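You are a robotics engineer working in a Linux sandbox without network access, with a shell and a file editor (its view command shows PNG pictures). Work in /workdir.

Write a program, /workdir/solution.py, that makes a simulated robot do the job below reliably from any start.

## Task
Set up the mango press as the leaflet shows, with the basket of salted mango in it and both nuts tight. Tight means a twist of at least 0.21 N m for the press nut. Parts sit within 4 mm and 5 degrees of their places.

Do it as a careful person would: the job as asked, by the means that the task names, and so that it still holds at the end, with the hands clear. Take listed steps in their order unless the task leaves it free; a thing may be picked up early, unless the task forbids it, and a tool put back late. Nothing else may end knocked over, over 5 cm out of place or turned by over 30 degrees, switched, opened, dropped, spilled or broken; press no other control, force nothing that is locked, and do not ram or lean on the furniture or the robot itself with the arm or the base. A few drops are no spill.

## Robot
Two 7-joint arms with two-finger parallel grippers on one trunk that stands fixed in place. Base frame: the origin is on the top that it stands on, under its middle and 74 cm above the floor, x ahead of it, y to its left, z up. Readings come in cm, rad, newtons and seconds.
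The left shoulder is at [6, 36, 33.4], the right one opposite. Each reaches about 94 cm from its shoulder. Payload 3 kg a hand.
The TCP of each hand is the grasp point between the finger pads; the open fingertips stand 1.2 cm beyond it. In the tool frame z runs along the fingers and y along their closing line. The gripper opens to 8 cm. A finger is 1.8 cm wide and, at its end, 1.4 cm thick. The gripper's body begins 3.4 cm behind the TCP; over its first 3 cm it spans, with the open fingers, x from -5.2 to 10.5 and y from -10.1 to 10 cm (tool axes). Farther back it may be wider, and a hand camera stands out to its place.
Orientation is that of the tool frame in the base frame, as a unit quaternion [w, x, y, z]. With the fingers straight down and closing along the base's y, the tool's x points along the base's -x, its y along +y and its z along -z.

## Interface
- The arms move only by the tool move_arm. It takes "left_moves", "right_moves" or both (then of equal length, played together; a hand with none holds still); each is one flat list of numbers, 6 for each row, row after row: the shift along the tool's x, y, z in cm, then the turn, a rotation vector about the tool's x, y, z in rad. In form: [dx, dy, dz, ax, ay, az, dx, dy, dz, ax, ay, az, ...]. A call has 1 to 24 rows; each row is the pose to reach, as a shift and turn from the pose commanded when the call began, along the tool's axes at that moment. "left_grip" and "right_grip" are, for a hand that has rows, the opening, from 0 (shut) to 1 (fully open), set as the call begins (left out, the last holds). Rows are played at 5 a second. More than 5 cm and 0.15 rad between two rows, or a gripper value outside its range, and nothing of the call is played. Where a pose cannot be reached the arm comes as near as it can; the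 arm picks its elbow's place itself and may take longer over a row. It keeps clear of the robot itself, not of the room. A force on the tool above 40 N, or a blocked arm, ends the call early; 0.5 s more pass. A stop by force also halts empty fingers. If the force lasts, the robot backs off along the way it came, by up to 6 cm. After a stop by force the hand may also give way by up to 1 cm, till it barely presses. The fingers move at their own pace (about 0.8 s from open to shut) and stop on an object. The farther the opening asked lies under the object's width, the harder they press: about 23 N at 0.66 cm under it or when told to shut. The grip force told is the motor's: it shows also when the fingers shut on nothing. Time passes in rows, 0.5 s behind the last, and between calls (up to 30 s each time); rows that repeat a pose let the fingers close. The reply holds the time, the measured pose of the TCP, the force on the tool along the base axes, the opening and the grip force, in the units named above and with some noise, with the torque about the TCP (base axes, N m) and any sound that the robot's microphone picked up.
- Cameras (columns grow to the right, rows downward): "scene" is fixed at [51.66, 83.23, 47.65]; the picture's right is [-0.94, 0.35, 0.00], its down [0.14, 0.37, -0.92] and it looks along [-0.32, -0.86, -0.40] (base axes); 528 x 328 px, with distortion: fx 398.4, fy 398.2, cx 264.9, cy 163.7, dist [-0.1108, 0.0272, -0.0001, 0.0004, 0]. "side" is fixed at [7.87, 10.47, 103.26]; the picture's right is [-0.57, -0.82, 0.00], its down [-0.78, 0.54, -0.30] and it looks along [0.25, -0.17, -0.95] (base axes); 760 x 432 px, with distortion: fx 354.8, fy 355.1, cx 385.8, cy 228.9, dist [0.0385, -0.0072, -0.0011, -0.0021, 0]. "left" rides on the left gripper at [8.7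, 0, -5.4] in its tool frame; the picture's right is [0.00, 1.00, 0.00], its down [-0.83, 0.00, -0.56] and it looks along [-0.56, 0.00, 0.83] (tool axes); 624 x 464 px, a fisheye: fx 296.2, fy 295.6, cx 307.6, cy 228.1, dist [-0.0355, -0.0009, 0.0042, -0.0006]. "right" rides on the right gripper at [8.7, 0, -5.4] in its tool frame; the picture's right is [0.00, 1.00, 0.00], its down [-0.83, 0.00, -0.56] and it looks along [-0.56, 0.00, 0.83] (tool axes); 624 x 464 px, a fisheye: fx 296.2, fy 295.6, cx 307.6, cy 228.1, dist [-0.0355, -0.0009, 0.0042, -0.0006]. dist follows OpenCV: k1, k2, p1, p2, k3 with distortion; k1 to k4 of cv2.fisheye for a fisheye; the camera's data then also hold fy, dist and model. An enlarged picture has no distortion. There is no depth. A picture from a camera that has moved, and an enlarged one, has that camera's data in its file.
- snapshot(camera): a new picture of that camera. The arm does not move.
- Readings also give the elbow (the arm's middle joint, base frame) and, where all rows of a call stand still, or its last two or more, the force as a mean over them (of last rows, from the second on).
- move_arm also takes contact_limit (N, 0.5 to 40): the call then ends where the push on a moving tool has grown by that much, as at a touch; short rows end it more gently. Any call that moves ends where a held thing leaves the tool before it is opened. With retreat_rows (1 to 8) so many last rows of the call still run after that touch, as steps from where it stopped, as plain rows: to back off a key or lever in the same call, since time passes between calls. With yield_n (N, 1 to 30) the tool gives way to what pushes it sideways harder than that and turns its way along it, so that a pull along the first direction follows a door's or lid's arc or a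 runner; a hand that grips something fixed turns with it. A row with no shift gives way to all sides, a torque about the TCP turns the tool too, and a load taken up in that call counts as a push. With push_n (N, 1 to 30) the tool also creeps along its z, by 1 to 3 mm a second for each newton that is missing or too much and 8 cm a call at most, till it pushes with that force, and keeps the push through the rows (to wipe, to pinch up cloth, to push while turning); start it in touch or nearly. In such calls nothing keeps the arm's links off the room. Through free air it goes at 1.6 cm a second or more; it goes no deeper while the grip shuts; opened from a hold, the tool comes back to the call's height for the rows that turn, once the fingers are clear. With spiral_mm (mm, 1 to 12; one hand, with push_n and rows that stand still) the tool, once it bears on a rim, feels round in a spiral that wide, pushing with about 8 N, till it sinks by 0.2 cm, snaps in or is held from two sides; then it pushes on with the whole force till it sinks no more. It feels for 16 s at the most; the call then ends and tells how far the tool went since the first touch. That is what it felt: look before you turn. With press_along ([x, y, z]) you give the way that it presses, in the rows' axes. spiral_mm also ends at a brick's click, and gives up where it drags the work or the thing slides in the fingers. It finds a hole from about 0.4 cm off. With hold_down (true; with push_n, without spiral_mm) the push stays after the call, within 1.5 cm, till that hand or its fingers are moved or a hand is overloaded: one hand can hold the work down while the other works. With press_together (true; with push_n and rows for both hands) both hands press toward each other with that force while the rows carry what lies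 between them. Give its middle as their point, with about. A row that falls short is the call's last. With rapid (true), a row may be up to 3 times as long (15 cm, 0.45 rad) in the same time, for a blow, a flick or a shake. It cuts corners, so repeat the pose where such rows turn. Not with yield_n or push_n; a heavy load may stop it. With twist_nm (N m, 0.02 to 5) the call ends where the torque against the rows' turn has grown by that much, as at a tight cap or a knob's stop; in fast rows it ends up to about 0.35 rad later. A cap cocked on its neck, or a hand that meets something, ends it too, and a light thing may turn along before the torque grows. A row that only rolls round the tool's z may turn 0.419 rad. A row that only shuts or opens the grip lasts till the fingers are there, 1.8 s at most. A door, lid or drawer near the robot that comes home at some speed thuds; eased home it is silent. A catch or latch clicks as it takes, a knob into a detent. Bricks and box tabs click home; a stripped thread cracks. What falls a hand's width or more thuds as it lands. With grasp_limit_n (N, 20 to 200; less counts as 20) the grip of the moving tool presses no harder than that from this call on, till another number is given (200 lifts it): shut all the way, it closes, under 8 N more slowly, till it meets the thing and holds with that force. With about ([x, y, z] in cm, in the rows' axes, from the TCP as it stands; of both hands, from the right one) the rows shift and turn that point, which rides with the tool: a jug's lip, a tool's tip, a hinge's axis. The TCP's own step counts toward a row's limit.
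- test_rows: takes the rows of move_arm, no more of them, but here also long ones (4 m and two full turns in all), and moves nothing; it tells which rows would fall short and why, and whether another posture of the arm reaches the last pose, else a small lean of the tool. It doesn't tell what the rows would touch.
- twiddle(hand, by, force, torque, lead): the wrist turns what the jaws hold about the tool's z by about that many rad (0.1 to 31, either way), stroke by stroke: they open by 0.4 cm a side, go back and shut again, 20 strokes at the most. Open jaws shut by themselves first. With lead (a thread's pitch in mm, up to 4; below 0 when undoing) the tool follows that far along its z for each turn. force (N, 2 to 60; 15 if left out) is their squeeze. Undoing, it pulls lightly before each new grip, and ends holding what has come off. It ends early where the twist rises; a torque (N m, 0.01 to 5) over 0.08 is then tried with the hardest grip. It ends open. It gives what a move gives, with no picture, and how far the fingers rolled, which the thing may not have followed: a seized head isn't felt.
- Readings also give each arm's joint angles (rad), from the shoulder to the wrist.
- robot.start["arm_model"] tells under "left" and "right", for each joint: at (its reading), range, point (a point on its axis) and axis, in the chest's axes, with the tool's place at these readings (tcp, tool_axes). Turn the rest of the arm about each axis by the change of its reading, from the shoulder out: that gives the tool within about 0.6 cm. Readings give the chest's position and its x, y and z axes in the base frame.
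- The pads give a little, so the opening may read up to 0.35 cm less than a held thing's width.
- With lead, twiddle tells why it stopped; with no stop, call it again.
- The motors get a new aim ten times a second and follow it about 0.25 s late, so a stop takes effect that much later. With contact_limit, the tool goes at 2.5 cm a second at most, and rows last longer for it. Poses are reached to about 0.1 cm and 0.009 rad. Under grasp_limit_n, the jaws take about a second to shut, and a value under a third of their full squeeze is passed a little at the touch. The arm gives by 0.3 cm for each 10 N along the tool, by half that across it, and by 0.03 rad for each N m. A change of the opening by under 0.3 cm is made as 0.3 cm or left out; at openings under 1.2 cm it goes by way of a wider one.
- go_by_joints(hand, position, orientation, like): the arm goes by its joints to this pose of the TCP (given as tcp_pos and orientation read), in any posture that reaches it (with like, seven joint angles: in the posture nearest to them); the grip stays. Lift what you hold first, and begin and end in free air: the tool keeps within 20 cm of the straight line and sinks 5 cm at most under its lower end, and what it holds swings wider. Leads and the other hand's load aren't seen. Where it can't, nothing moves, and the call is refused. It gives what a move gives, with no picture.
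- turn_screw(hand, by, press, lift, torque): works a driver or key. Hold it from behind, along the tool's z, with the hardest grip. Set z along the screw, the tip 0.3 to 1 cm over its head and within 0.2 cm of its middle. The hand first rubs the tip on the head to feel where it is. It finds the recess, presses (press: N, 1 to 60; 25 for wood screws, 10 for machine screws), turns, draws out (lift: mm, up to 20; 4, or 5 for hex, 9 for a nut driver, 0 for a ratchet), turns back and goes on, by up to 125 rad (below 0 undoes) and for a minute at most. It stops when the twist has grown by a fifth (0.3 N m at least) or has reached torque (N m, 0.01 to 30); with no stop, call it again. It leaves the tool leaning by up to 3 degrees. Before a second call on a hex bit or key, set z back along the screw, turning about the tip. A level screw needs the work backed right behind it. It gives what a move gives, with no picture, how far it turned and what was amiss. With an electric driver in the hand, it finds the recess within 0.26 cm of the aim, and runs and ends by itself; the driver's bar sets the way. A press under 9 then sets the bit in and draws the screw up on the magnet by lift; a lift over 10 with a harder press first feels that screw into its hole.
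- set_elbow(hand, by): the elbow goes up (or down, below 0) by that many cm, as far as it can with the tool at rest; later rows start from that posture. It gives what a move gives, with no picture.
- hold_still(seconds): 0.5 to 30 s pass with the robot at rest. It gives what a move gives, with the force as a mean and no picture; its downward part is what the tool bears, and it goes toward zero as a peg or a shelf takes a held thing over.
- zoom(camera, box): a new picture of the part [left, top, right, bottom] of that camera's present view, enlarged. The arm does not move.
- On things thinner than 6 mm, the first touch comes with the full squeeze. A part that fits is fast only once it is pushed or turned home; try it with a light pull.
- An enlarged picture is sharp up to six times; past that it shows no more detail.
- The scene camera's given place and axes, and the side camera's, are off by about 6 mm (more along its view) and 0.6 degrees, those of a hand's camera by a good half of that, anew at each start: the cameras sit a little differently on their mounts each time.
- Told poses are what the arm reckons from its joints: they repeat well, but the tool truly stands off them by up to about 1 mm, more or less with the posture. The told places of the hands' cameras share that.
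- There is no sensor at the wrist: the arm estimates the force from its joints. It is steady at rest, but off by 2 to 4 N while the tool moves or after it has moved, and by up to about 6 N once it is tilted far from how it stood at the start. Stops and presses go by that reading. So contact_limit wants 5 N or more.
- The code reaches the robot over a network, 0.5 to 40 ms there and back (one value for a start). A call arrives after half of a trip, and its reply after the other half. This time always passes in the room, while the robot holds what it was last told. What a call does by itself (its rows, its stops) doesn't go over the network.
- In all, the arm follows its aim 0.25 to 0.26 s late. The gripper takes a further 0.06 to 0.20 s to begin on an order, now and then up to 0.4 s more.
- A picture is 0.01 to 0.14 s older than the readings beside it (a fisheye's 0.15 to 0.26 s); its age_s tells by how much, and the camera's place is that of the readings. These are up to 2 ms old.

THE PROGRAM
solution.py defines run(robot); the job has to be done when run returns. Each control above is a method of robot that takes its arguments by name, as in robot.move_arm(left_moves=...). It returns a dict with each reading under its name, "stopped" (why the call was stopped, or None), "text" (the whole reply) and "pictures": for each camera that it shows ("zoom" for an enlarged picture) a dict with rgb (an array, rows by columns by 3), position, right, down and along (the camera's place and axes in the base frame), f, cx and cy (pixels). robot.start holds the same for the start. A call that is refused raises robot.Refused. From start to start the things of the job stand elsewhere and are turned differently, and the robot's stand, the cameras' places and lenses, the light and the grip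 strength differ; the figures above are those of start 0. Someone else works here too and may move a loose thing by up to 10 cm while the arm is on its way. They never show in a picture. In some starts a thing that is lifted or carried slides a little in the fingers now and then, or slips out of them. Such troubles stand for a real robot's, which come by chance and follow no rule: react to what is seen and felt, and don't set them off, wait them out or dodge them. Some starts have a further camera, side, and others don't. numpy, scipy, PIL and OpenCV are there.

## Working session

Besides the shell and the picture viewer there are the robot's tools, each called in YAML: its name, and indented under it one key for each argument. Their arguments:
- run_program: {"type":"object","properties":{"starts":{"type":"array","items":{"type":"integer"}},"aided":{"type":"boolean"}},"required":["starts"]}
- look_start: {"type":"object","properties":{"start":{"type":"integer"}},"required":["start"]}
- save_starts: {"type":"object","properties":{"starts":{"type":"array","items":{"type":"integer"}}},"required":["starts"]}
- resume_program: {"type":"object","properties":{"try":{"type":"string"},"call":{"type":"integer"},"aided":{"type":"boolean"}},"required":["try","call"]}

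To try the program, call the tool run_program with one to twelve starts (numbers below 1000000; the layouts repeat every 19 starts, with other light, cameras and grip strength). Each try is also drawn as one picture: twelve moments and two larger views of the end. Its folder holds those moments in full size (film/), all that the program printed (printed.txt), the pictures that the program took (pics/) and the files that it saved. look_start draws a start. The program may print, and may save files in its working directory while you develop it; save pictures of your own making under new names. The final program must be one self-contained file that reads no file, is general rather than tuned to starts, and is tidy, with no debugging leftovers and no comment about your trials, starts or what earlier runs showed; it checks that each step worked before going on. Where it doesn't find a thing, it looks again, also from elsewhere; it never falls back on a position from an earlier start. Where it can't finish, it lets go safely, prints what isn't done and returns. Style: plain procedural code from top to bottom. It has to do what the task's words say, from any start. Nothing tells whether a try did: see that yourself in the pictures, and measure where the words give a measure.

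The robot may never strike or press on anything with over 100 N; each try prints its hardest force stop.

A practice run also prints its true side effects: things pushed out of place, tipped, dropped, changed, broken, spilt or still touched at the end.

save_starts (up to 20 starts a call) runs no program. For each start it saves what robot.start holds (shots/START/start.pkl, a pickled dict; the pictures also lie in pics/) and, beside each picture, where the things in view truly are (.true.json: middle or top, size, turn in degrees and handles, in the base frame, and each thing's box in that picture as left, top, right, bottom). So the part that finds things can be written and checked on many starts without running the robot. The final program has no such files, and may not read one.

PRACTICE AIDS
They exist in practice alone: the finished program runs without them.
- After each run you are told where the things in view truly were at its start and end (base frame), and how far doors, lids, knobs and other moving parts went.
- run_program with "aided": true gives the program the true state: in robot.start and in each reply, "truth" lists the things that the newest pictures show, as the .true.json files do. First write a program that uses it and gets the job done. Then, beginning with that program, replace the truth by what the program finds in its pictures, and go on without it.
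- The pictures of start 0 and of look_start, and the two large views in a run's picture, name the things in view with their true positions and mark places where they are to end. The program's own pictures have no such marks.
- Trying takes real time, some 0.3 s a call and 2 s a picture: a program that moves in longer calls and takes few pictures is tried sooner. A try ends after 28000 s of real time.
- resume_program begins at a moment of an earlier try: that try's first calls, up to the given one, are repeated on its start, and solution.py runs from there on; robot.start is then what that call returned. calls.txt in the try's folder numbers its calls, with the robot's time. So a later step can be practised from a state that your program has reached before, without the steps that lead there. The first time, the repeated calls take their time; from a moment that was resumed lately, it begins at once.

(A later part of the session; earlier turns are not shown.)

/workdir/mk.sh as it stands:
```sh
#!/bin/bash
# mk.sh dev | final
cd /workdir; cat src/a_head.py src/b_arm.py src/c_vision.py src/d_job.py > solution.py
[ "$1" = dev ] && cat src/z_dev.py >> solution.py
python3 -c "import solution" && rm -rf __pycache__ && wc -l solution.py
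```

```bash
cd /workdir
cut -c1-210 runs/020_start4/log.txt
```

```text
[22 p3] go_by_joints  
[30 p5] calib [0.04, 0.0, 0.03] [33.12, 3.31] [33.1, 3.31] 0.68
[47 p8] calib [-0.1, 0.28, -0.11] [33.0, 3.28] [32.97, 3.33] 0.64
[47 p8] stock True [('basket', [40.41, -16.14, 0.8]), ('plate', [23.84, 22.64, 0.8]), ('bar', [23.86, -18.96, 0.8]), ('dish', [38.14, 22.85, 0.8]), ('block', [21.04, 32.63, 0.8]), ('nut', [39.11, -26.33, 0.8]),
[56 p8] PLAN dish right [33.73, 20.3, 2.9] 120 -> 90 lean 0 cost 4.8 room 1.5
[62 p9]   locate dish [38.33, 22.77, 0.79] 0.61 err [0.13, -0.03, -0.01] tilt 0 yaw -90
[73 p10]   locate dish [38.29, 22.76, 0.81] 0.62 err [0.09, -0.04, 0.01] tilt 0 yaw -90
[86 p11]   held dish [0.2, -5.07, 2.15] [-0.06, 0.27, 0.0] foot 18.9 0.71 open 0.22 err [0.13, 0.0, -0.0] tilt 0 yaw -122
[86 p11]   press [33.14, 3.26, 0.83] -0.0 0.6 err [0.14, -0.04, 0.03] tilt 0 yaw 0
[95 p12]   held dish [0.2, -5.06, 2.14] [-0.12, 0.13, 0.0] foot 4.23 0.74 open 0.22 err [0.1, -0.04, -0.07] tilt 0 yaw -122
[95 p12]   press [33.1, 3.26, 0.91] -0.0 0.77 err [0.1, -0.04, 0.11] tilt 0 yaw 0
[99 p12]   stop move_arm stopped in row 6 (right hand): the force on the tool changed by as much as was asked; the commanded pose now l [28.07, 3.49, 4.97] [-0.5, -1.1, -0.8]
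[100 p13]   held dish [0.2, -5.06, 2.13] [-0.04, 0.21, -0.0] foot 2.86 0.7 open 0.22 err [0.14, -0.03, -0.04] tilt 0 yaw -123
[104 p14]   press [33.14, 3.28, 0.87] 0.1 0.65 err [0.14, -0.02, 0.07] tilt 0 yaw 0
[104 p14]   seated dish [-0.01, -0.02, -0.11] 0.5 0.7 err [0.16, -0.03, -0.05] tilt 0 yaw -123
[104 p14] PLAN basket right [36.53, -16.14, 7.3] 90 -> 90 lean 0 cost 4.2 room 3.3
[108 p15]   locate basket [40.42, -16.1, 0.8] 0.54 err [0.12, -0.0, 0.0] tilt 0 yaw -113
[119 p16]   locate basket [40.39, -16.15, 0.85] 0.55 err [0.09, -0.05, 0.05] tilt 0 yaw -113
[132 p17]   held basket [0.05, -3.86, 6.46] [0.01, 0.03, 0.0] foot 18.58 0.6 open 0.37 err [0.09, -0.02, 0.08] tilt 0 yaw -113
[132 p17]   press [33.12, 3.27, 0.78] -0.0 0.7 err [0.12, -0.03, -0.02] tilt 0 yaw 0
[140 p18]   held basket [0.05, -3.84, 6.39] [0.01, -0.27, 0.0] foot 5.46 0.64 open 0.37 err [0.1, -0.04, 0.16] tilt 0 yaw -113
[140 p18]   press [33.12, 3.25, 0.87] 0.0 0.64 err [0.12, -0.05, 0.07] tilt 0 yaw 0
[145 p18]   stop move_arm stopped in row 11 (right hand): the force on the tool changed by as much as was asked; the commanded pose now  [29.23, 3.44, 9.87] [1.3, -1.7, 0.1]
[146 p19]   held basket [0.06, -3.84, 6.4] [0.1, 0.02, 0.0] foot 3.45 0.57 open 0.37 err [0.11, -0.11, 0.15] tilt 0 yaw -114
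[149 p20]   press [33.11, 3.26, 0.88] 0.0 0.66 err [0.11, -0.04, 0.08] tilt 0 yaw 0
[149 p20]   seated basket [0.02, 0.01, 0.0] 0.3 0.6 err [0.1, -0.02, 0.08] tilt 0 yaw -114
[149 p20] PLAN plate right [23.84, 22.64, 3.3] 135 -> 130 lean 0 cost 3.1 room 3.0
[154 p21]   locate plate [24.1, 22.68, 0.8] 0.61 err [0.1, -0.02, -0.0] tilt 0 yaw 82
[164 p22]   locate plate [24.08, 22.65, 0.85] 0.58 err [0.08, -0.05, 0.05] tilt 0 yaw 82
[177 p23]   held plate [-0.04, -0.0, 2.48] [0.0, -0.08, 0.0] foot 18.54 0.63 open 2.09 err [0.08, -0.03, 0.04] tilt 1 yaw 81
[177 p23]   press [33.14, 3.24, 0.91] -0.0 0.51 err [0.14, -0.06, 0.11] tilt 0 yaw 0
[182 p24]   held plate [-0.05, 0.01, 2.49] [0.03, 0.01, -0.0] foot 11.13 0.6 open 2.09 err [0.06, -0.03, 0.13] tilt 1 yaw 81
[182 p24]   press [33.13, 3.22, 0.93] -0.0 0.5 err [0.13, -0.08, 0.13] tilt 0 yaw 0
[188 p24]   stop move_arm stopped in row 13 (right hand): the force on the tool changed by as much as was asked; the commanded pose now  [33.19, 3.21, 11.07] [1.3, -0.4, 1.7]
[189 p25]   held plate [0.03, -0.03, 2.46] [0.01, -0.09, 0.0] foot 8.61 0.4 open 2.09 err [0.13, -0.1, 0.11] tilt 0 yaw 81
[192 p26]   press [33.16, 3.26, 0.89] 0.2 0.57 err [0.16, -0.04, 0.09] tilt 0 yaw 0
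[192 p26]   seated plate [-0.03, -0.02, -0.02] 0.3 0.62 err [0.09, -0.05, 0.07] tilt 0 yaw 81
[192 p26]   no: right hand would fall short: row 2 (row 2: the arm would meet the other arm; short by 15.1 cm and 0.0 rad; ano
[192 p26]   no: right hand would fall short: row 2 (row 2: the arm would meet the other arm; short by 15.5 cm and 0.0 rad; no 
[192 p26]   no: right hand would fall short: row 1, 2 (row 1: the arm would meet the other arm; short by 3.1 cm and 0.035 rad;
[192 p26]   no: right hand would fall short: row 2 (row 2: the arm would meet the other arm; short by 15.5 cm and 0.0 rad; no 
[192 p26]   no: right hand would fall short: row 1, 2 (row 1: the arm would meet the other arm; short by 3.3 cm and 0.07 rad; 
[192 p26]   no: right hand would fall short: row 2 (row 2: the arm would meet the other arm; short by 14.1 cm and 0.0 rad; no 
[192 p26]   no: right hand would fall short: row 1, 2 (row 1: the arm would meet the other arm; short by 3.7 cm and 0.105 rad;
[192 p26]   no: right hand would fall short: row 2 (row 2: the arm would meet the other arm; short by 13.3 cm and 0.0 rad; no 
[192 p26]   no: right hand would fall short: row 1, 2 (row 1: the arm would meet the other arm; short by 3.4 cm and 0.122 rad;
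[192 p26]   no: right hand would fall short: row 2 (row 2: the arm would meet the other arm; short by 13.0 cm and 0.0 rad; no 
[192 p26]   no: right hand would fall short: row 1, 2 (row 1: the arm would meet the other arm; short by 3.6 cm and 0.175 rad;
[192 p26]   no: right hand would fall short: row 1, 2 (row 1: the arm would meet the other arm; short by 2.0 cm and 0.087 rad;
[192 p26]   no: right hand would fall short: row 3 (row 3: the arm would meet the other arm; short by 17.7 cm and 0.0 rad; no 
[192 p26]   no: right hand would fall short: row 2, 3 (row 2: the arm would meet the other arm; short by 1.8 cm and 0.087 rad;
[192 p26]   no: right hand would fall short: row 3 (row 3: the arm would meet the other arm; short by 17.6 cm and 0.0 rad; no 
[192 p26]   no: right hand would fall short: row 2, 3 (row 2: the arm would meet the other arm; short by 2.0 cm and 0.122 rad;
[192 p26]   no: right hand would fall short: row 2, 3 (row 2: the arm would meet the other arm; short by 0.6 cm and 0.035 rad;
[192 p26]   no: right hand would fall short: row 2, 3 (row 2: the arm would meet the other arm; short by 1.7 cm and 0.122 rad;
[192 p26]   no: right hand would fall short: row 2, 3 (row 2: the arm would meet the other arm; short by 1.7 cm and 0.14 rad; 
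[192 p26]   no: right hand would fall short: row 2, 3 (row 2: the arm would meet the other arm; short by 1.5 cm and 0.122 rad;
[192 p26]   no: right hand would fall short: row 1, 2 (row 1: the arm would meet the other arm; short by 6.6 cm and 0.052 rad;
[192 p26] PLAN block right [21.04, 32.63, 4.56] 135 -> 130 lean 12 cost 7.1 room 7.0
[197 p27]   locate block [21.37, 32.68, 0.8] 0.61 err [0.07, -0.02, -0.0] tilt 0 yaw -58
[207 p28]   locate block [21.35, 32.66, 0.81] 0.61 err [0.05, -0.04, 0.01] tilt 0 yaw -58
[218 p28]   stop move_arm stopped in row 8 (right hand): the held thing left the tool; the commanded pose is now the measured one [28.57, 16.86, 22.14] [0.5, 1.4, -0.2]
[218 p28] SOUND heard: thud
[218 p28] LET GO while bringing the block to the press: stopped in row 8 (right hand): the held thing left the tool
[233 p28] PLAN block right [21.35, 32.66, 4.41] 135 -> 130 lean 0 cost 4.5 room 9.4
[236 p29]   locate block [21.59, 32.74, 0.8] 0.08 err [-6.01, 13.24, -0.0] tilt 0 yaw -53
[236 p29] LET GO the block has been moved
[236 p29] PLAN block right [27.93, 20.0, 4.4] 75 -> 130 lean 0 cost 3.4 room 2.9
[239 p29] set_elbow  
[243 p30]   locate block [27.74, 19.44, 0.79] 0.57 err [0.14, -0.06, -0.01] tilt 0 yaw -53
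[253 p31]   locate block [27.72, 19.49, 0.77] 0.62 err [0.12, -0.01, -0.03] tilt 0 yaw -53
[266 p32]   held block [-0.02, -0.02, 3.51] [-0.05, 0.3, 0.0] foot 18.6 0.59 open 3.98 err [0.04, -0.02, 0.1] tilt 0 yaw 2
[266 p32]   press [33.15, 3.28, 0.89] 0.2 0.56 err [0.15, -0.02, 0.09] tilt 0 yaw 0
[271 p33]   held block [0.02, -0.01, 3.5] [-0.02, -0.1, 0.0] foot 12.45 0.52 open 3.98 err [0.09, -0.02, 0.05] tilt 0 yaw 2
[271 p33]   press [33.15, 3.27, 0.89] 0.4 0.55 err [0.15, -0.03, 0.09] tilt 0 yaw 0
[277 p33]   stop move_arm stopped in row 16 (right hand): the force on the tool changed by as much as was asked; the commanded pose now  [33.15, 3.33, 12.89] [0.5, 0.2, 1.3]
[278 p34]   held block [-0.06, 0.02, 3.59] [-0.18, 0.48, 0.0] foot 9.3 0.48 open 3.98 err [0.02, 0.05, 0.0] tilt 0 yaw 2
[282 p35]   press [33.15, 3.23, 0.92] 0.3 0.56 err [0.15, -0.07, 0.12] tilt 0 yaw 0
[282 p35]   seated block [0.13, -0.02, -0.38] 1.3 0.66 err [-0.01, 0.05, -0.26] tilt 0 yaw 2
[286 p35] PLAN bar left [23.86, -18.96, 2.2] -90 -> -90 lean 0 cost 4.4 room 2.0
[293 p36]   locate bar [23.86, -18.86, 0.79] 0.74 err [0.06, 0.04, -0.01] tilt 0 yaw -90
[305 p37]   locate bar [23.87, -18.88, 0.76] 0.78 err [0.07, 0.02, -0.04] tilt 0 yaw -90
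[320 p38]   held bar [0.01, 0.01, 1.72] [-0.01, -0.25, -0.06] foot 19.42 0.68 open 2.71 err [0.07, -0.02, 0.02] tilt 0 yaw -90
[320 p38]   press [33.0, 3.26, 0.81] 0.2 0.86 err [0.0, -0.04, 0.01] tilt 0 yaw 0
[323 p39]   held bar [0.04, 0.01, 1.74] [-0.01, 0.04, -0.05] foot 17.3 0.68 open 2.71 err [0.03, 0.07, -0.0] tilt 0 yaw -90
[323 p39]   press [33.0, 3.28, 0.82] 0.2 0.71 err [0.0, -0.02, 0.02] tilt 0 yaw 0
[329 p39]   stop move_arm stopped in row 18 (left hand): the force on the tool changed by as much as was asked; the commanded pose now l [33.0, 3.22, 15.5] [1.0, 0.1, -0.6]
[330 p40]   held bar [0.03, 0.01, 1.73] [-0.0, 0.16, -0.08] foot 13.77 0.71 open 2.71 err [0.01, 0.06, -0.03] tilt 0 yaw -90
[333 p41]   press [33.06, 3.31, 0.84] 0.2 0.57 err [0.06, 0.01, 0.04] tilt 0 yaw 0
[333 p41]   seated bar [0.11, -0.02, -0.15] 0.4 0.78 err [0.04, 0.0, -0.1] tilt 0 yaw -90
[337 p41] PLAN nut right [39.11, -26.33, 2.15] 15 -> 90 lean 0 cost 4.3 room 2.8
[341 p42]   locate nut [39.09, -26.35, 0.8] 0.77 err [0.09, -0.05, 0.0] tilt 0 yaw 78
[352 p43]   locate nut [38.87, -26.3, 0.8] 0.0 err [0.07, -8.8, -0.0] tilt 0 yaw 80
[352 p43] LET GO the nut has been moved
[355 p43] PLAN nut right [38.94, -17.38, 2.15] 0 -> 90 lean 0 cost 4.2 room 2.1
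[358 p44]   locate nut [38.89, -17.52, 0.8] 0.79 err [0.09, -0.02, 0.0] tilt 0 yaw 80
[369 p45]   locate nut [38.98, -17.55, 0.81] 0.54 err [0.18, -0.05, 0.01] tilt 0 yaw 80
[376 p45]   stop move_arm stopped in row 5 (right hand): the held thing left the tool; the commanded pose is now the measured one [38.88, -17.56, 8.13] [1.5, -1.1, -0.9]
[376 p45] LET GO while lifting the nut: stopped in row 5 (right hand): the held thing left the tool
[379 p45] PLAN nut right [38.98, -17.55, 2.16] 30 -> 90 lean 0 cost 4.1 room 1.7
[383 p46]   locate nut [38.92, -17.63, 0.8] 0.71 err [0.12, -0.03, -0.0] tilt 0 yaw 75
[394 p47]   locate nut [38.94, -17.57, 0.81] 0.57 err [0.14, 0.03, 0.01] tilt 0 yaw 75
[407 p48]   held nut [0.01, -0.08, 1.64] [-0.01, -0.14, -0.0] foot 19.52 0.7 open 2.86 err [0.08, 0.09, 0.02] tilt 0 yaw 135
[407 p48]   press [33.09, 3.18, 0.8] -0.1 0.63 err [0.09, -0.12, -0.0] tilt 0 yaw 0
[411 p49]   held nut [0.03, -0.08, 1.63] [-0.01, -0.2, 0.0] foot 17.29 0.68 open 2.86 err [0.12, 0.03, -0.01] tilt 1 yaw 135
[411 p49]   press [33.08, 3.17, 0.78] -0.1 0.64 err [0.08, -0.13, -0.02] tilt 0 yaw 0
[415 p49]   stop move_arm stopped in row 6 (right hand): the force on the tool changed by as much as was asked; the commanded pose now l [33.03, 11.15, 17.75] [0.4, 2.7, -0.9]
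[416 p50]   held nut [0.01, -0.05, 1.58] [-0.0, -0.27, 0.0] foot 16.17 0.66 open 2.86 err [0.08, 0.03, 0.07] tilt 0 yaw 135
[419 p51]   press [33.08, 3.29, 0.78] -0.1 0.63 err [0.08, -0.01, -0.02] tilt 0 yaw 0
[419 p51]   seated nut [-0.1, 0.01, 0.17] 0.9 0.71 err [0.07, -0.11, 0.15] tilt 0 yaw 135
[422 p51] go_by_joints  
[425 p52]   press [33.07, 3.31, 0.8] -0.1 0.57 err [0.07, 0.01, 0.0] tilt 0 yaw 0
[501 p52] twiddle {'hand': 'right', 'by': 30.787608005179976, 'lead': 1.25, 'torque': 0.3} 19.024 7 None [33.02, 11.11, 16.63] [0.7, -0.4, 0.5]
[579 p52] twiddle {'hand': 'right', 'by': 30.787608005179976, 'lead': 1.25, 'torque': 0.3} 19.024 7 None [33.02, 11.12, 16.66] [1.5, -1.3, -0.4]
[672 p52] twiddle {'hand': 'right', 'by': 30.787608005179976, 'lead': 1.25, 'torque': 0.3} 12.793 8 the twist at the wrist rose to the torque asked for [33.0, 11.29, 17.17] [1.9, -1.3, -1.0]
[684 p52] twiddle {'hand': 'right', 'by': 2.5132741228718345, 'lead': 1.25, 'torque': 0.4} 2.513 2 None [33.0, 11.22, 17.12] [0.3, 0.7, 0.0]
[686 p53]   press [33.14, 3.34, 0.77] -0.3 0.56 err [0.14, -0.06, -0.03] tilt 0 yaw 0
[686 p53]   seated nut [0.01, 0.08, 0.06] 0.8 0.66 err [0.1, -0.05, 0.03] tilt 0 yaw 122
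[690 p53] PLAN nut left [29.6, -23.64, 2.15] -120 -> -120 lean 0 cost 3.9 room 2.0
[696 p54]   locate nut [29.62, -23.56, 0.8] 0.81 err [0.12, 0.04, 0.0] tilt 0 yaw -26
[705 p55]   locate nut [29.59, -23.63, 0.8] 0.58 err [0.09, -0.03, -0.0] tilt 0 yaw -26
[717 p56]   held nut [-0.06, 0.08, 1.29] [-0.01, 0.16, 0.0] foot 19.64 0.69 open 2.93 err [0.05, -0.11, 0.04] tilt 1 yaw -26
[717 p56]   press [33.04, 3.41, 0.85] -0.1 0.54 err [0.04, 0.01, 0.05] tilt 0 yaw 0
[721 p57]   held nut [-0.07, 0.08, 1.27] [0.02, 0.19, -0.0] foot 17.38 0.62 open 2.93 err [0.03, -0.1, 0.08] tilt 0 yaw -25
[721 p57]   press [33.04, 3.4, 0.83] -0.2 0.55 err [0.04, 0.0, 0.03] tilt 0 yaw 0
[724 p57]   stop move_arm stopped in row 6 (left hand): the force on the tool changed by as much as was asked; the commanded pose now li [33.01, -4.3, 17.47] [-1.6, -0.1, -5.1]
[726 p58]   held nut [-0.09, 0.08, 1.26] [0.01, 0.07, 0.0] foot 16.21 0.67 open 2.88 err [0.03, -0.02, 0.11] tilt 0 yaw -21
[729 p59]   press [33.01, 3.44, 0.82] -0.2 0.53 err [0.01, 0.04, 0.02] tilt 0 yaw 0
[729 p59]   seated nut [-0.02, 0.03, 0.1] 0.4 0.7 err [0.03, 0.04, 0.11] tilt 0 yaw -21
[731 p59] go_by_joints  
[734 p60]   press [33.01, 3.44, 0.82] -0.3 0.55 err [0.01, 0.04, 0.02] tilt 0 yaw 0
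[808 p60] twiddle {'hand': 'left', 'by': 30.787608005179976, 'lead': 1.25, 'torque': 0.3} 17.977 7 None [33.02, -4.38, 16.68] [-2.0, 0.8, -0.3]
[880 p60] twiddle {'hand': 'left', 'by': 30.787608005179976, 'lead': 1.25, 'torque': 0.3} 17.977 7 None [33.03, -4.37, 16.72] [-0.1, 0.9, -2.2]
[926 p60] twiddle {'hand': 'left', 'by': 30.787608005179976, 'lead': 1.25, 'torque': 0.3} 4.049 5 the twist at the wrist rose to the torque asked for [33.0, -4.32, 17.06] [0.9, 1.4, -2.3]
[948 p60] twiddle {'hand': 'left', 'by': 2.5132741228718345, 'lead': 1.25, 'torque': 0.4} 2.513 3 None [32.99, -4.37, 17.01] [-1.0, 0.9, -1.4]
[950 p61]   press [32.96, 3.36, 0.77] -0.2 0.49 err [-0.04, 0.06, -0.03] tilt 0 yaw 0
[950 p61]   seated nut [0.02, 0.08, 0.06] 0.2 0.61 err [0.09, 0.01, 0.02] tilt 0 yaw -34
[953 p61] go_by_joints  
```

```bash
cd /workdir && grep -v "  press" runs/020_start20/log.txt | cut -c1-200 | sed -n '14,200p'
```

```text
[110 p15]   locate basket [38.79, -16.23, 0.8] 0.55 err [-0.01, -0.03, 0.0] tilt 0 yaw -90
[121 p16]   locate basket [38.76, -16.27, 0.82] 0.51 err [-0.04, -0.07, 0.02] tilt 0 yaw -90
[134 p17]   held basket [-0.03, -3.79, 6.43] [-0.09, -0.6, 0.0] foot 18.64 0.64 open 0.3 err [-0.03, -0.06, 0.04] tilt 1 yaw -90
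[142 p18]   held basket [-0.09, -3.76, 6.42] [-0.06, -0.0, -0.0] foot 5.39 0.6 open 0.3 err [-0.04, -0.11, 0.09] tilt 0 yaw -90
[148 p18]   stop move_arm stopped in row 11 (right hand): the force on the tool changed by as much as was asked; the commanded pose now  [29.36, 4.22, 9.81] [1.1, -0.9, -0.5]
[149 p19]   held basket [0.03, -3.75, 6.41] [-0.06, 0.24, 0.0] foot 3.42 0.55 open 0.3 err [-0.02, -0.15, 0.12] tilt 0 yaw -90
[152 p20]   seated basket [-0.03, 0.04, 0.01] 0.6 0.55 err [-0.01, -0.12, 0.07] tilt 0 yaw -90
[152 p20] PLAN plate right [26.96, 23.97, 3.3] 120 -> 130 lean 0 cost 3.9 room 1.8
[156 p21]   locate plate [27.16, 23.86, 0.8] 0.61 err [0.06, -0.04, -0.0] tilt 0 yaw -175
[167 p22]   locate plate [27.13, 23.85, 0.84] 0.68 err [0.03, -0.05, 0.04] tilt 0 yaw -175
[180 p23]   held plate [-0.03, 0.05, 2.44] [-0.07, -0.22, -0.0] foot 18.7 0.57 open 2.11 err [-0.06, -0.02, 0.1] tilt 1 yaw -165
[186 p24]   held plate [0.0, 0.07, 2.43] [-0.03, -0.05, -0.0] foot 11.15 0.52 open 2.11 err [-0.02, -0.03, 0.05] tilt 1 yaw -165
[192 p24]   stop move_arm stopped in row 13 (right hand): the force on the tool changed by as much as was asked; the commanded pose now  [33.14, 3.24, 11.0] [0.9, -0.5, 0.2]
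[193 p25]   held plate [0.03, 0.06, 2.43] [-0.0, -0.12, -0.0] foot 8.57 0.33 open 2.11 err [0.02, -0.12, 0.07] tilt 0 yaw -166
[193 p25] LET GO the plate does not lie in the fingers as it should
[210 p25] PLAN plate right [27.13, 23.85, 3.34] 120 -> 130 lean 0 cost 3.9 room 1.9
[213 p26]   locate plate [27.2, 23.94, 0.8] 0.63 err [0.1, -0.06, 0.0] tilt 0 yaw -176
[224 p27]   locate plate [26.8, 24.18, 0.8] 0.01 err [-6.6, 2.28, 0.0] tilt 0 yaw -175
[224 p27] LET GO the plate has been moved
[226 p27] PLAN plate right [33.42, 21.84, 3.35] 120 -> 130 lean 0 cost 3.9 room 1.9
[229 p28]   locate plate [33.42, 21.85, 0.8] 0.63 err [0.02, -0.05, -0.0] tilt 0 yaw -175
[240 p29]   locate plate [33.38, 21.83, 0.86] 0.7 err [-0.02, -0.07, 0.06] tilt 0 yaw -175
[253 p30]   held plate [0.01, 0.05, 2.51] [-0.15, -0.09, -0.0] foot 18.61 0.58 open 2.11 err [-0.07, -0.07, 0.01] tilt 1 yaw -166
[258 p31]   held plate [0.02, 0.08, 2.5] [-0.13, 0.03, -0.0] foot 11.18 0.54 open 2.11 err [0.01, -0.08, 0.08] tilt 0 yaw -165
[264 p31]   stop move_arm stopped in row 13 (right hand): the force on the tool changed by as much as was asked; the commanded pose now  [33.09, 3.31, 11.04] [0.8, -0.5, 0.7]
[266 p32]   held plate [0.15, 0.04, 2.42] [0.15, 0.06, -0.0] foot 8.62 0.34 open 2.11 err [0.06, -0.12, 0.12] tilt 0 yaw -166
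[266 p32] LET GO the plate does not lie in the fingers as it should
[282 p32] PLAN plate right [33.38, 21.83, 3.36] 120 -> 130 lean 0 cost 3.8 room 1.9
[285 p33]   locate plate [33.46, 21.8, 0.8] 0.62 err [0.06, -0.0, -0.0] tilt 0 yaw -175
[294 p34]   locate plate [33.42, 21.78, 0.85] 0.71 err [0.02, -0.02, 0.05] tilt 0 yaw -175
[307 p35]   held plate [0.04, 0.07, 2.79] [-0.08, -0.31, -0.0] foot 18.24 0.6 open 2.11 err [-0.08, -0.11, 0.04] tilt 0 yaw -166
[312 p36]   held plate [0.04, 0.03, 2.76] [0.09, -0.08, 0.0] foot 11.24 0.57 open 2.11 err [-0.04, -0.06, 0.04] tilt 0 yaw -166
[319 p36]   stop move_arm stopped in row 14 (right hand): the force on the tool changed by as much as was asked; the commanded pose now  [33.1, 3.29, 11.36] [1.7, -1.0, 0.3]
[320 p37]   held plate [0.11, 0.02, 2.77] [0.13, -0.09, 0.0] foot 8.59 0.36 open 2.11 err [0.06, -0.12, 0.09] tilt 0 yaw -167
[323 p38]   seated plate [-0.03, -0.03, -0.05] 0.5 0.56 err [0.01, -0.07, -0.02] tilt 0 yaw -167
[323 p38] PLAN block right [26.63, 33.97, 4.4] 120 -> 130 lean 0 cost 5.4 room 7.8
[328 p39]   locate block [26.86, 33.88, 0.79] 0.55 err [0.06, -0.02, -0.01] tilt 0 yaw 39
[338 p40]   locate block [26.82, 33.9, 0.79] 0.6 err [0.02, 0.0, -0.01] tilt 0 yaw 39
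[354 p41]   held block [-0.02, 0.02, 3.63] [0.05, 0.19, -0.0] foot 18.5 0.64 open 3.95 err [-0.06, -0.03, -0.0] tilt 0 yaw 49
[358 p42]   held block [0.02, 0.05, 3.62] [0.05, 0.19, -0.0] foot 12.38 0.52 open 3.95 err [-0.01, 0.01, 0.08] tilt 0 yaw 49
[365 p42]   stop move_arm stopped in row 15 (right hand): the force on the tool changed by as much as was asked; the commanded pose now  [33.12, 3.25, 12.95] [0.5, -0.3, 0.7]
[366 p43]   held block [0.01, 0.02, 3.6] [-0.01, 0.04, 0.0] foot 9.35 0.5 open 3.95 err [-0.0, -0.06, 0.05] tilt 0 yaw 49
[369 p44]   seated block [0.11, -0.03, -0.38] 1.2 0.63 err [-0.06, 0.03, -0.31] tilt 0 yaw 49
[374 p44] PLAN bar left [23.74, -18.97, 2.2] -90 -> -90 lean 0 cost 4.3 room 2.1
[380 p45]   locate bar [23.77, -18.83, 0.79] 0.79 err [-0.03, 0.07, -0.01] tilt 0 yaw -90
[392 p46]   locate bar [23.82, -18.84, 0.8] 0.78 err [0.02, 0.06, -0.0] tilt 0 yaw -90
[401 p46]   stop move_arm stopped in row 13 (left hand): the held thing left the tool; the commanded pose is now the measured one [23.79, -18.79, 20.97] [2.0, 0.9, 0.4]
[401 p46] SOUND heard: thud
[401 p46] LET GO while lifting the bar: stopped in row 13 (left hand): the held thing left the tool
[402 p46] PLAN bar left [23.82, -18.84, 2.2] -90 -> -90 lean 0 cost 3.8 room 2.1
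[405 p47]   locate bar [23.47, -18.98, 0.8] 0.77 err [-0.03, 0.02, -0.0] tilt 0 yaw -93
[417 p48]   locate bar [23.48, -18.99, 0.8] 0.76 err [-0.02, 0.01, 0.0] tilt 0 yaw -93
[432 p49]   held bar [-0.0, -0.02, 1.35] [-0.01, 0.18, -0.07] foot 19.66 0.7 open 2.74 err [0.03, 0.04, 0.06] tilt 0 yaw -90
[435 p50]   held bar [-0.03, 0.0, 1.36] [-0.01, 0.08, -0.06] foot 17.33 0.71 open 2.74 err [0.01, 0.01, 0.03] tilt 0 yaw -90
[442 p50]   stop move_arm stopped in row 18 (left hand): the force on the tool changed by as much as was asked; the commanded pose now l [33.09, 3.38, 15.14] [0.8, 0.6, 1.3]
[443 p51]   held bar [-0.01, -0.03, 1.37] [-0.0, 0.55, 0.12] foot 13.79 0.7 open 2.74 err [0.05, 0.08, -0.01] tilt 0 yaw -90
[446 p52]   seated bar [-0.04, 0.02, -0.1] 0.4 0.81 err [0.02, 0.12, -0.01] tilt 0 yaw -90
[449 p52] PLAN nut right [31.14, -11.77, 2.29] 90 -> 90 lean 10 cost 6.0 room 2.3
[455 p53]   locate nut [31.21, -11.76, 0.8] 0.77 err [0.01, -0.06, 0.0] tilt 0 yaw -154
[466 p54]   locate nut [31.22, -11.7, 0.83] 0.57 err [0.02, 0.0, 0.03] tilt 0 yaw -154
[480 p55]   held nut [0.22, 0.03, 1.47] [-0.01, 0.21, 0.0] foot 19.8 0.63 open 2.92 err [-0.05, 0.01, 0.0] tilt 0 yaw -154
[483 p56]   held nut [0.18, 0.02, 1.5] [-0.0, 0.05, 0.0] foot 17.25 0.66 open 2.92 err [-0.0, 0.03, 0.05] tilt 1 yaw -154
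[487 p56]   stop move_arm stopped in row 5 (right hand): the force on the tool changed by as much as was asked; the commanded pose now l [33.05, 10.96, 17.66] [1.4, -0.1, -0.7]
[488 p57]   held nut [0.22, 0.02, 1.43] [0.03, 0.09, -0.0] foot 16.22 0.56 open 2.92 err [0.02, -0.1, 0.12] tilt 0 yaw -154
[491 p58]   seated nut [-0.05, 0.03, 0.11] 0.6 0.68 err [0.05, -0.12, 0.09] tilt 0 yaw -154
[568 p59] twiddle {'hand': 'right', 'by': 30.787608005179976, 'lead': 1.25, 'torque': 0.3} 18.5 7 None [33.07, 11.06, 16.73] [2.5, -0.6, -0.2]
[640 p59] twiddle {'hand': 'right', 'by': 30.787608005179976, 'lead': 1.25, 'torque': 0.3} 18.5 7 None [33.0, 11.08, 16.84] [1.2, -0.8, 0.2]
[706 p59] twiddle {'hand': 'right', 'by': 30.787608005179976, 'lead': 1.25, 'torque': 0.3} 8.343 7 the twist at the wrist rose to the torque asked for [33.03, 11.14, 17.03] [2.1, -0.2, -0.7]
[720 p59] twiddle {'hand': 'right', 'by': 2.5132741228718345, 'lead': 1.25, 'torque': 0.4} 2.513 2 None [32.99, 11.14, 17.01] [1.0, -0.7, -1.1]
[722 p60]   seated nut [-0.01, 0.04, -0.01] 0.9 0.66 err [0.01, -0.1, -0.03] tilt 0 yaw -169
[722 p60] PLAN nut right [21.94, -1.19, 2.15] 15 -> 90 lean 0 cost 5.4 room 1.4
[727 p61]   locate nut [21.97, -1.24, 0.8] 0.66 err [-0.03, -0.04, -0.0] tilt 0 yaw 27
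[738 p62]   locate nut [22.05, -1.27, 0.81] 0.6 err [0.05, -0.07, 0.01] tilt 0 yaw 27
[750 p63]   held nut [-0.04, 0.02, 1.34] [0.01, 0.03, -0.0] foot 19.59 0.63 open 2.87 err [0.03, 0.03, -0.01] tilt 0 yaw 103
[753 p64]   held nut [-0.02, 0.0, 1.29] [-0.01, -0.03, 0.0] foot 17.33 0.63 open 2.87 err [-0.01, 0.03, 0.03] tilt 0 yaw 103
[757 p64]   stop move_arm stopped in row 6 (right hand): the force on the tool changed by as much as was asked; the commanded pose now l [32.97, -4.42, 17.45] [0.8, -0.5, -0.9]
[758 p65]   held nut [0.06, -0.0, 1.29] [-0.03, -0.09, -0.0] foot 16.16 0.6 open 2.87 err [-0.03, -0.09, 0.06] tilt 0 yaw 103
[762 p66]   seated nut [-0.01, 0.06, 0.01] 0.5 0.57 err [-0.06, -0.02, -0.03] tilt 0 yaw 103
[838 p67] twiddle {'hand': 'right', 'by': 30.787608005179976, 'lead': 1.25, 'torque': 0.3} 18.5 7 None [32.97, -4.42, 16.62] [1.3, 0.0, 0.4]
[911 p67] twiddle {'hand': 'right', 'by': 30.787608005179976, 'lead': 1.25, 'torque': 0.3} 18.5 7 None [32.97, -4.45, 16.72] [1.5, -0.4, -0.1]
[959 p67] twiddle {'hand': 'right', 'by': 30.787608005179976, 'lead': 1.25, 'torque': 0.3} 5.253 6 the twist at the wrist rose to the torque asked for [33.08, -4.53, 17.07] [1.0, 0.6, 0.3]
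[976 p67] twiddle {'hand': 'right', 'by': 2.5132741228718345, 'lead': 1.25, 'torque': 0.4} 2.513 2 None [33.0, -4.51, 17.03] [1.1, -1.7, 0.9]
[978 p68]   seated nut [-0.04, 0.05, 0.02] 1.2 0.58 err [-0.06, -0.07, -0.04] tilt 0 yaw 90
```

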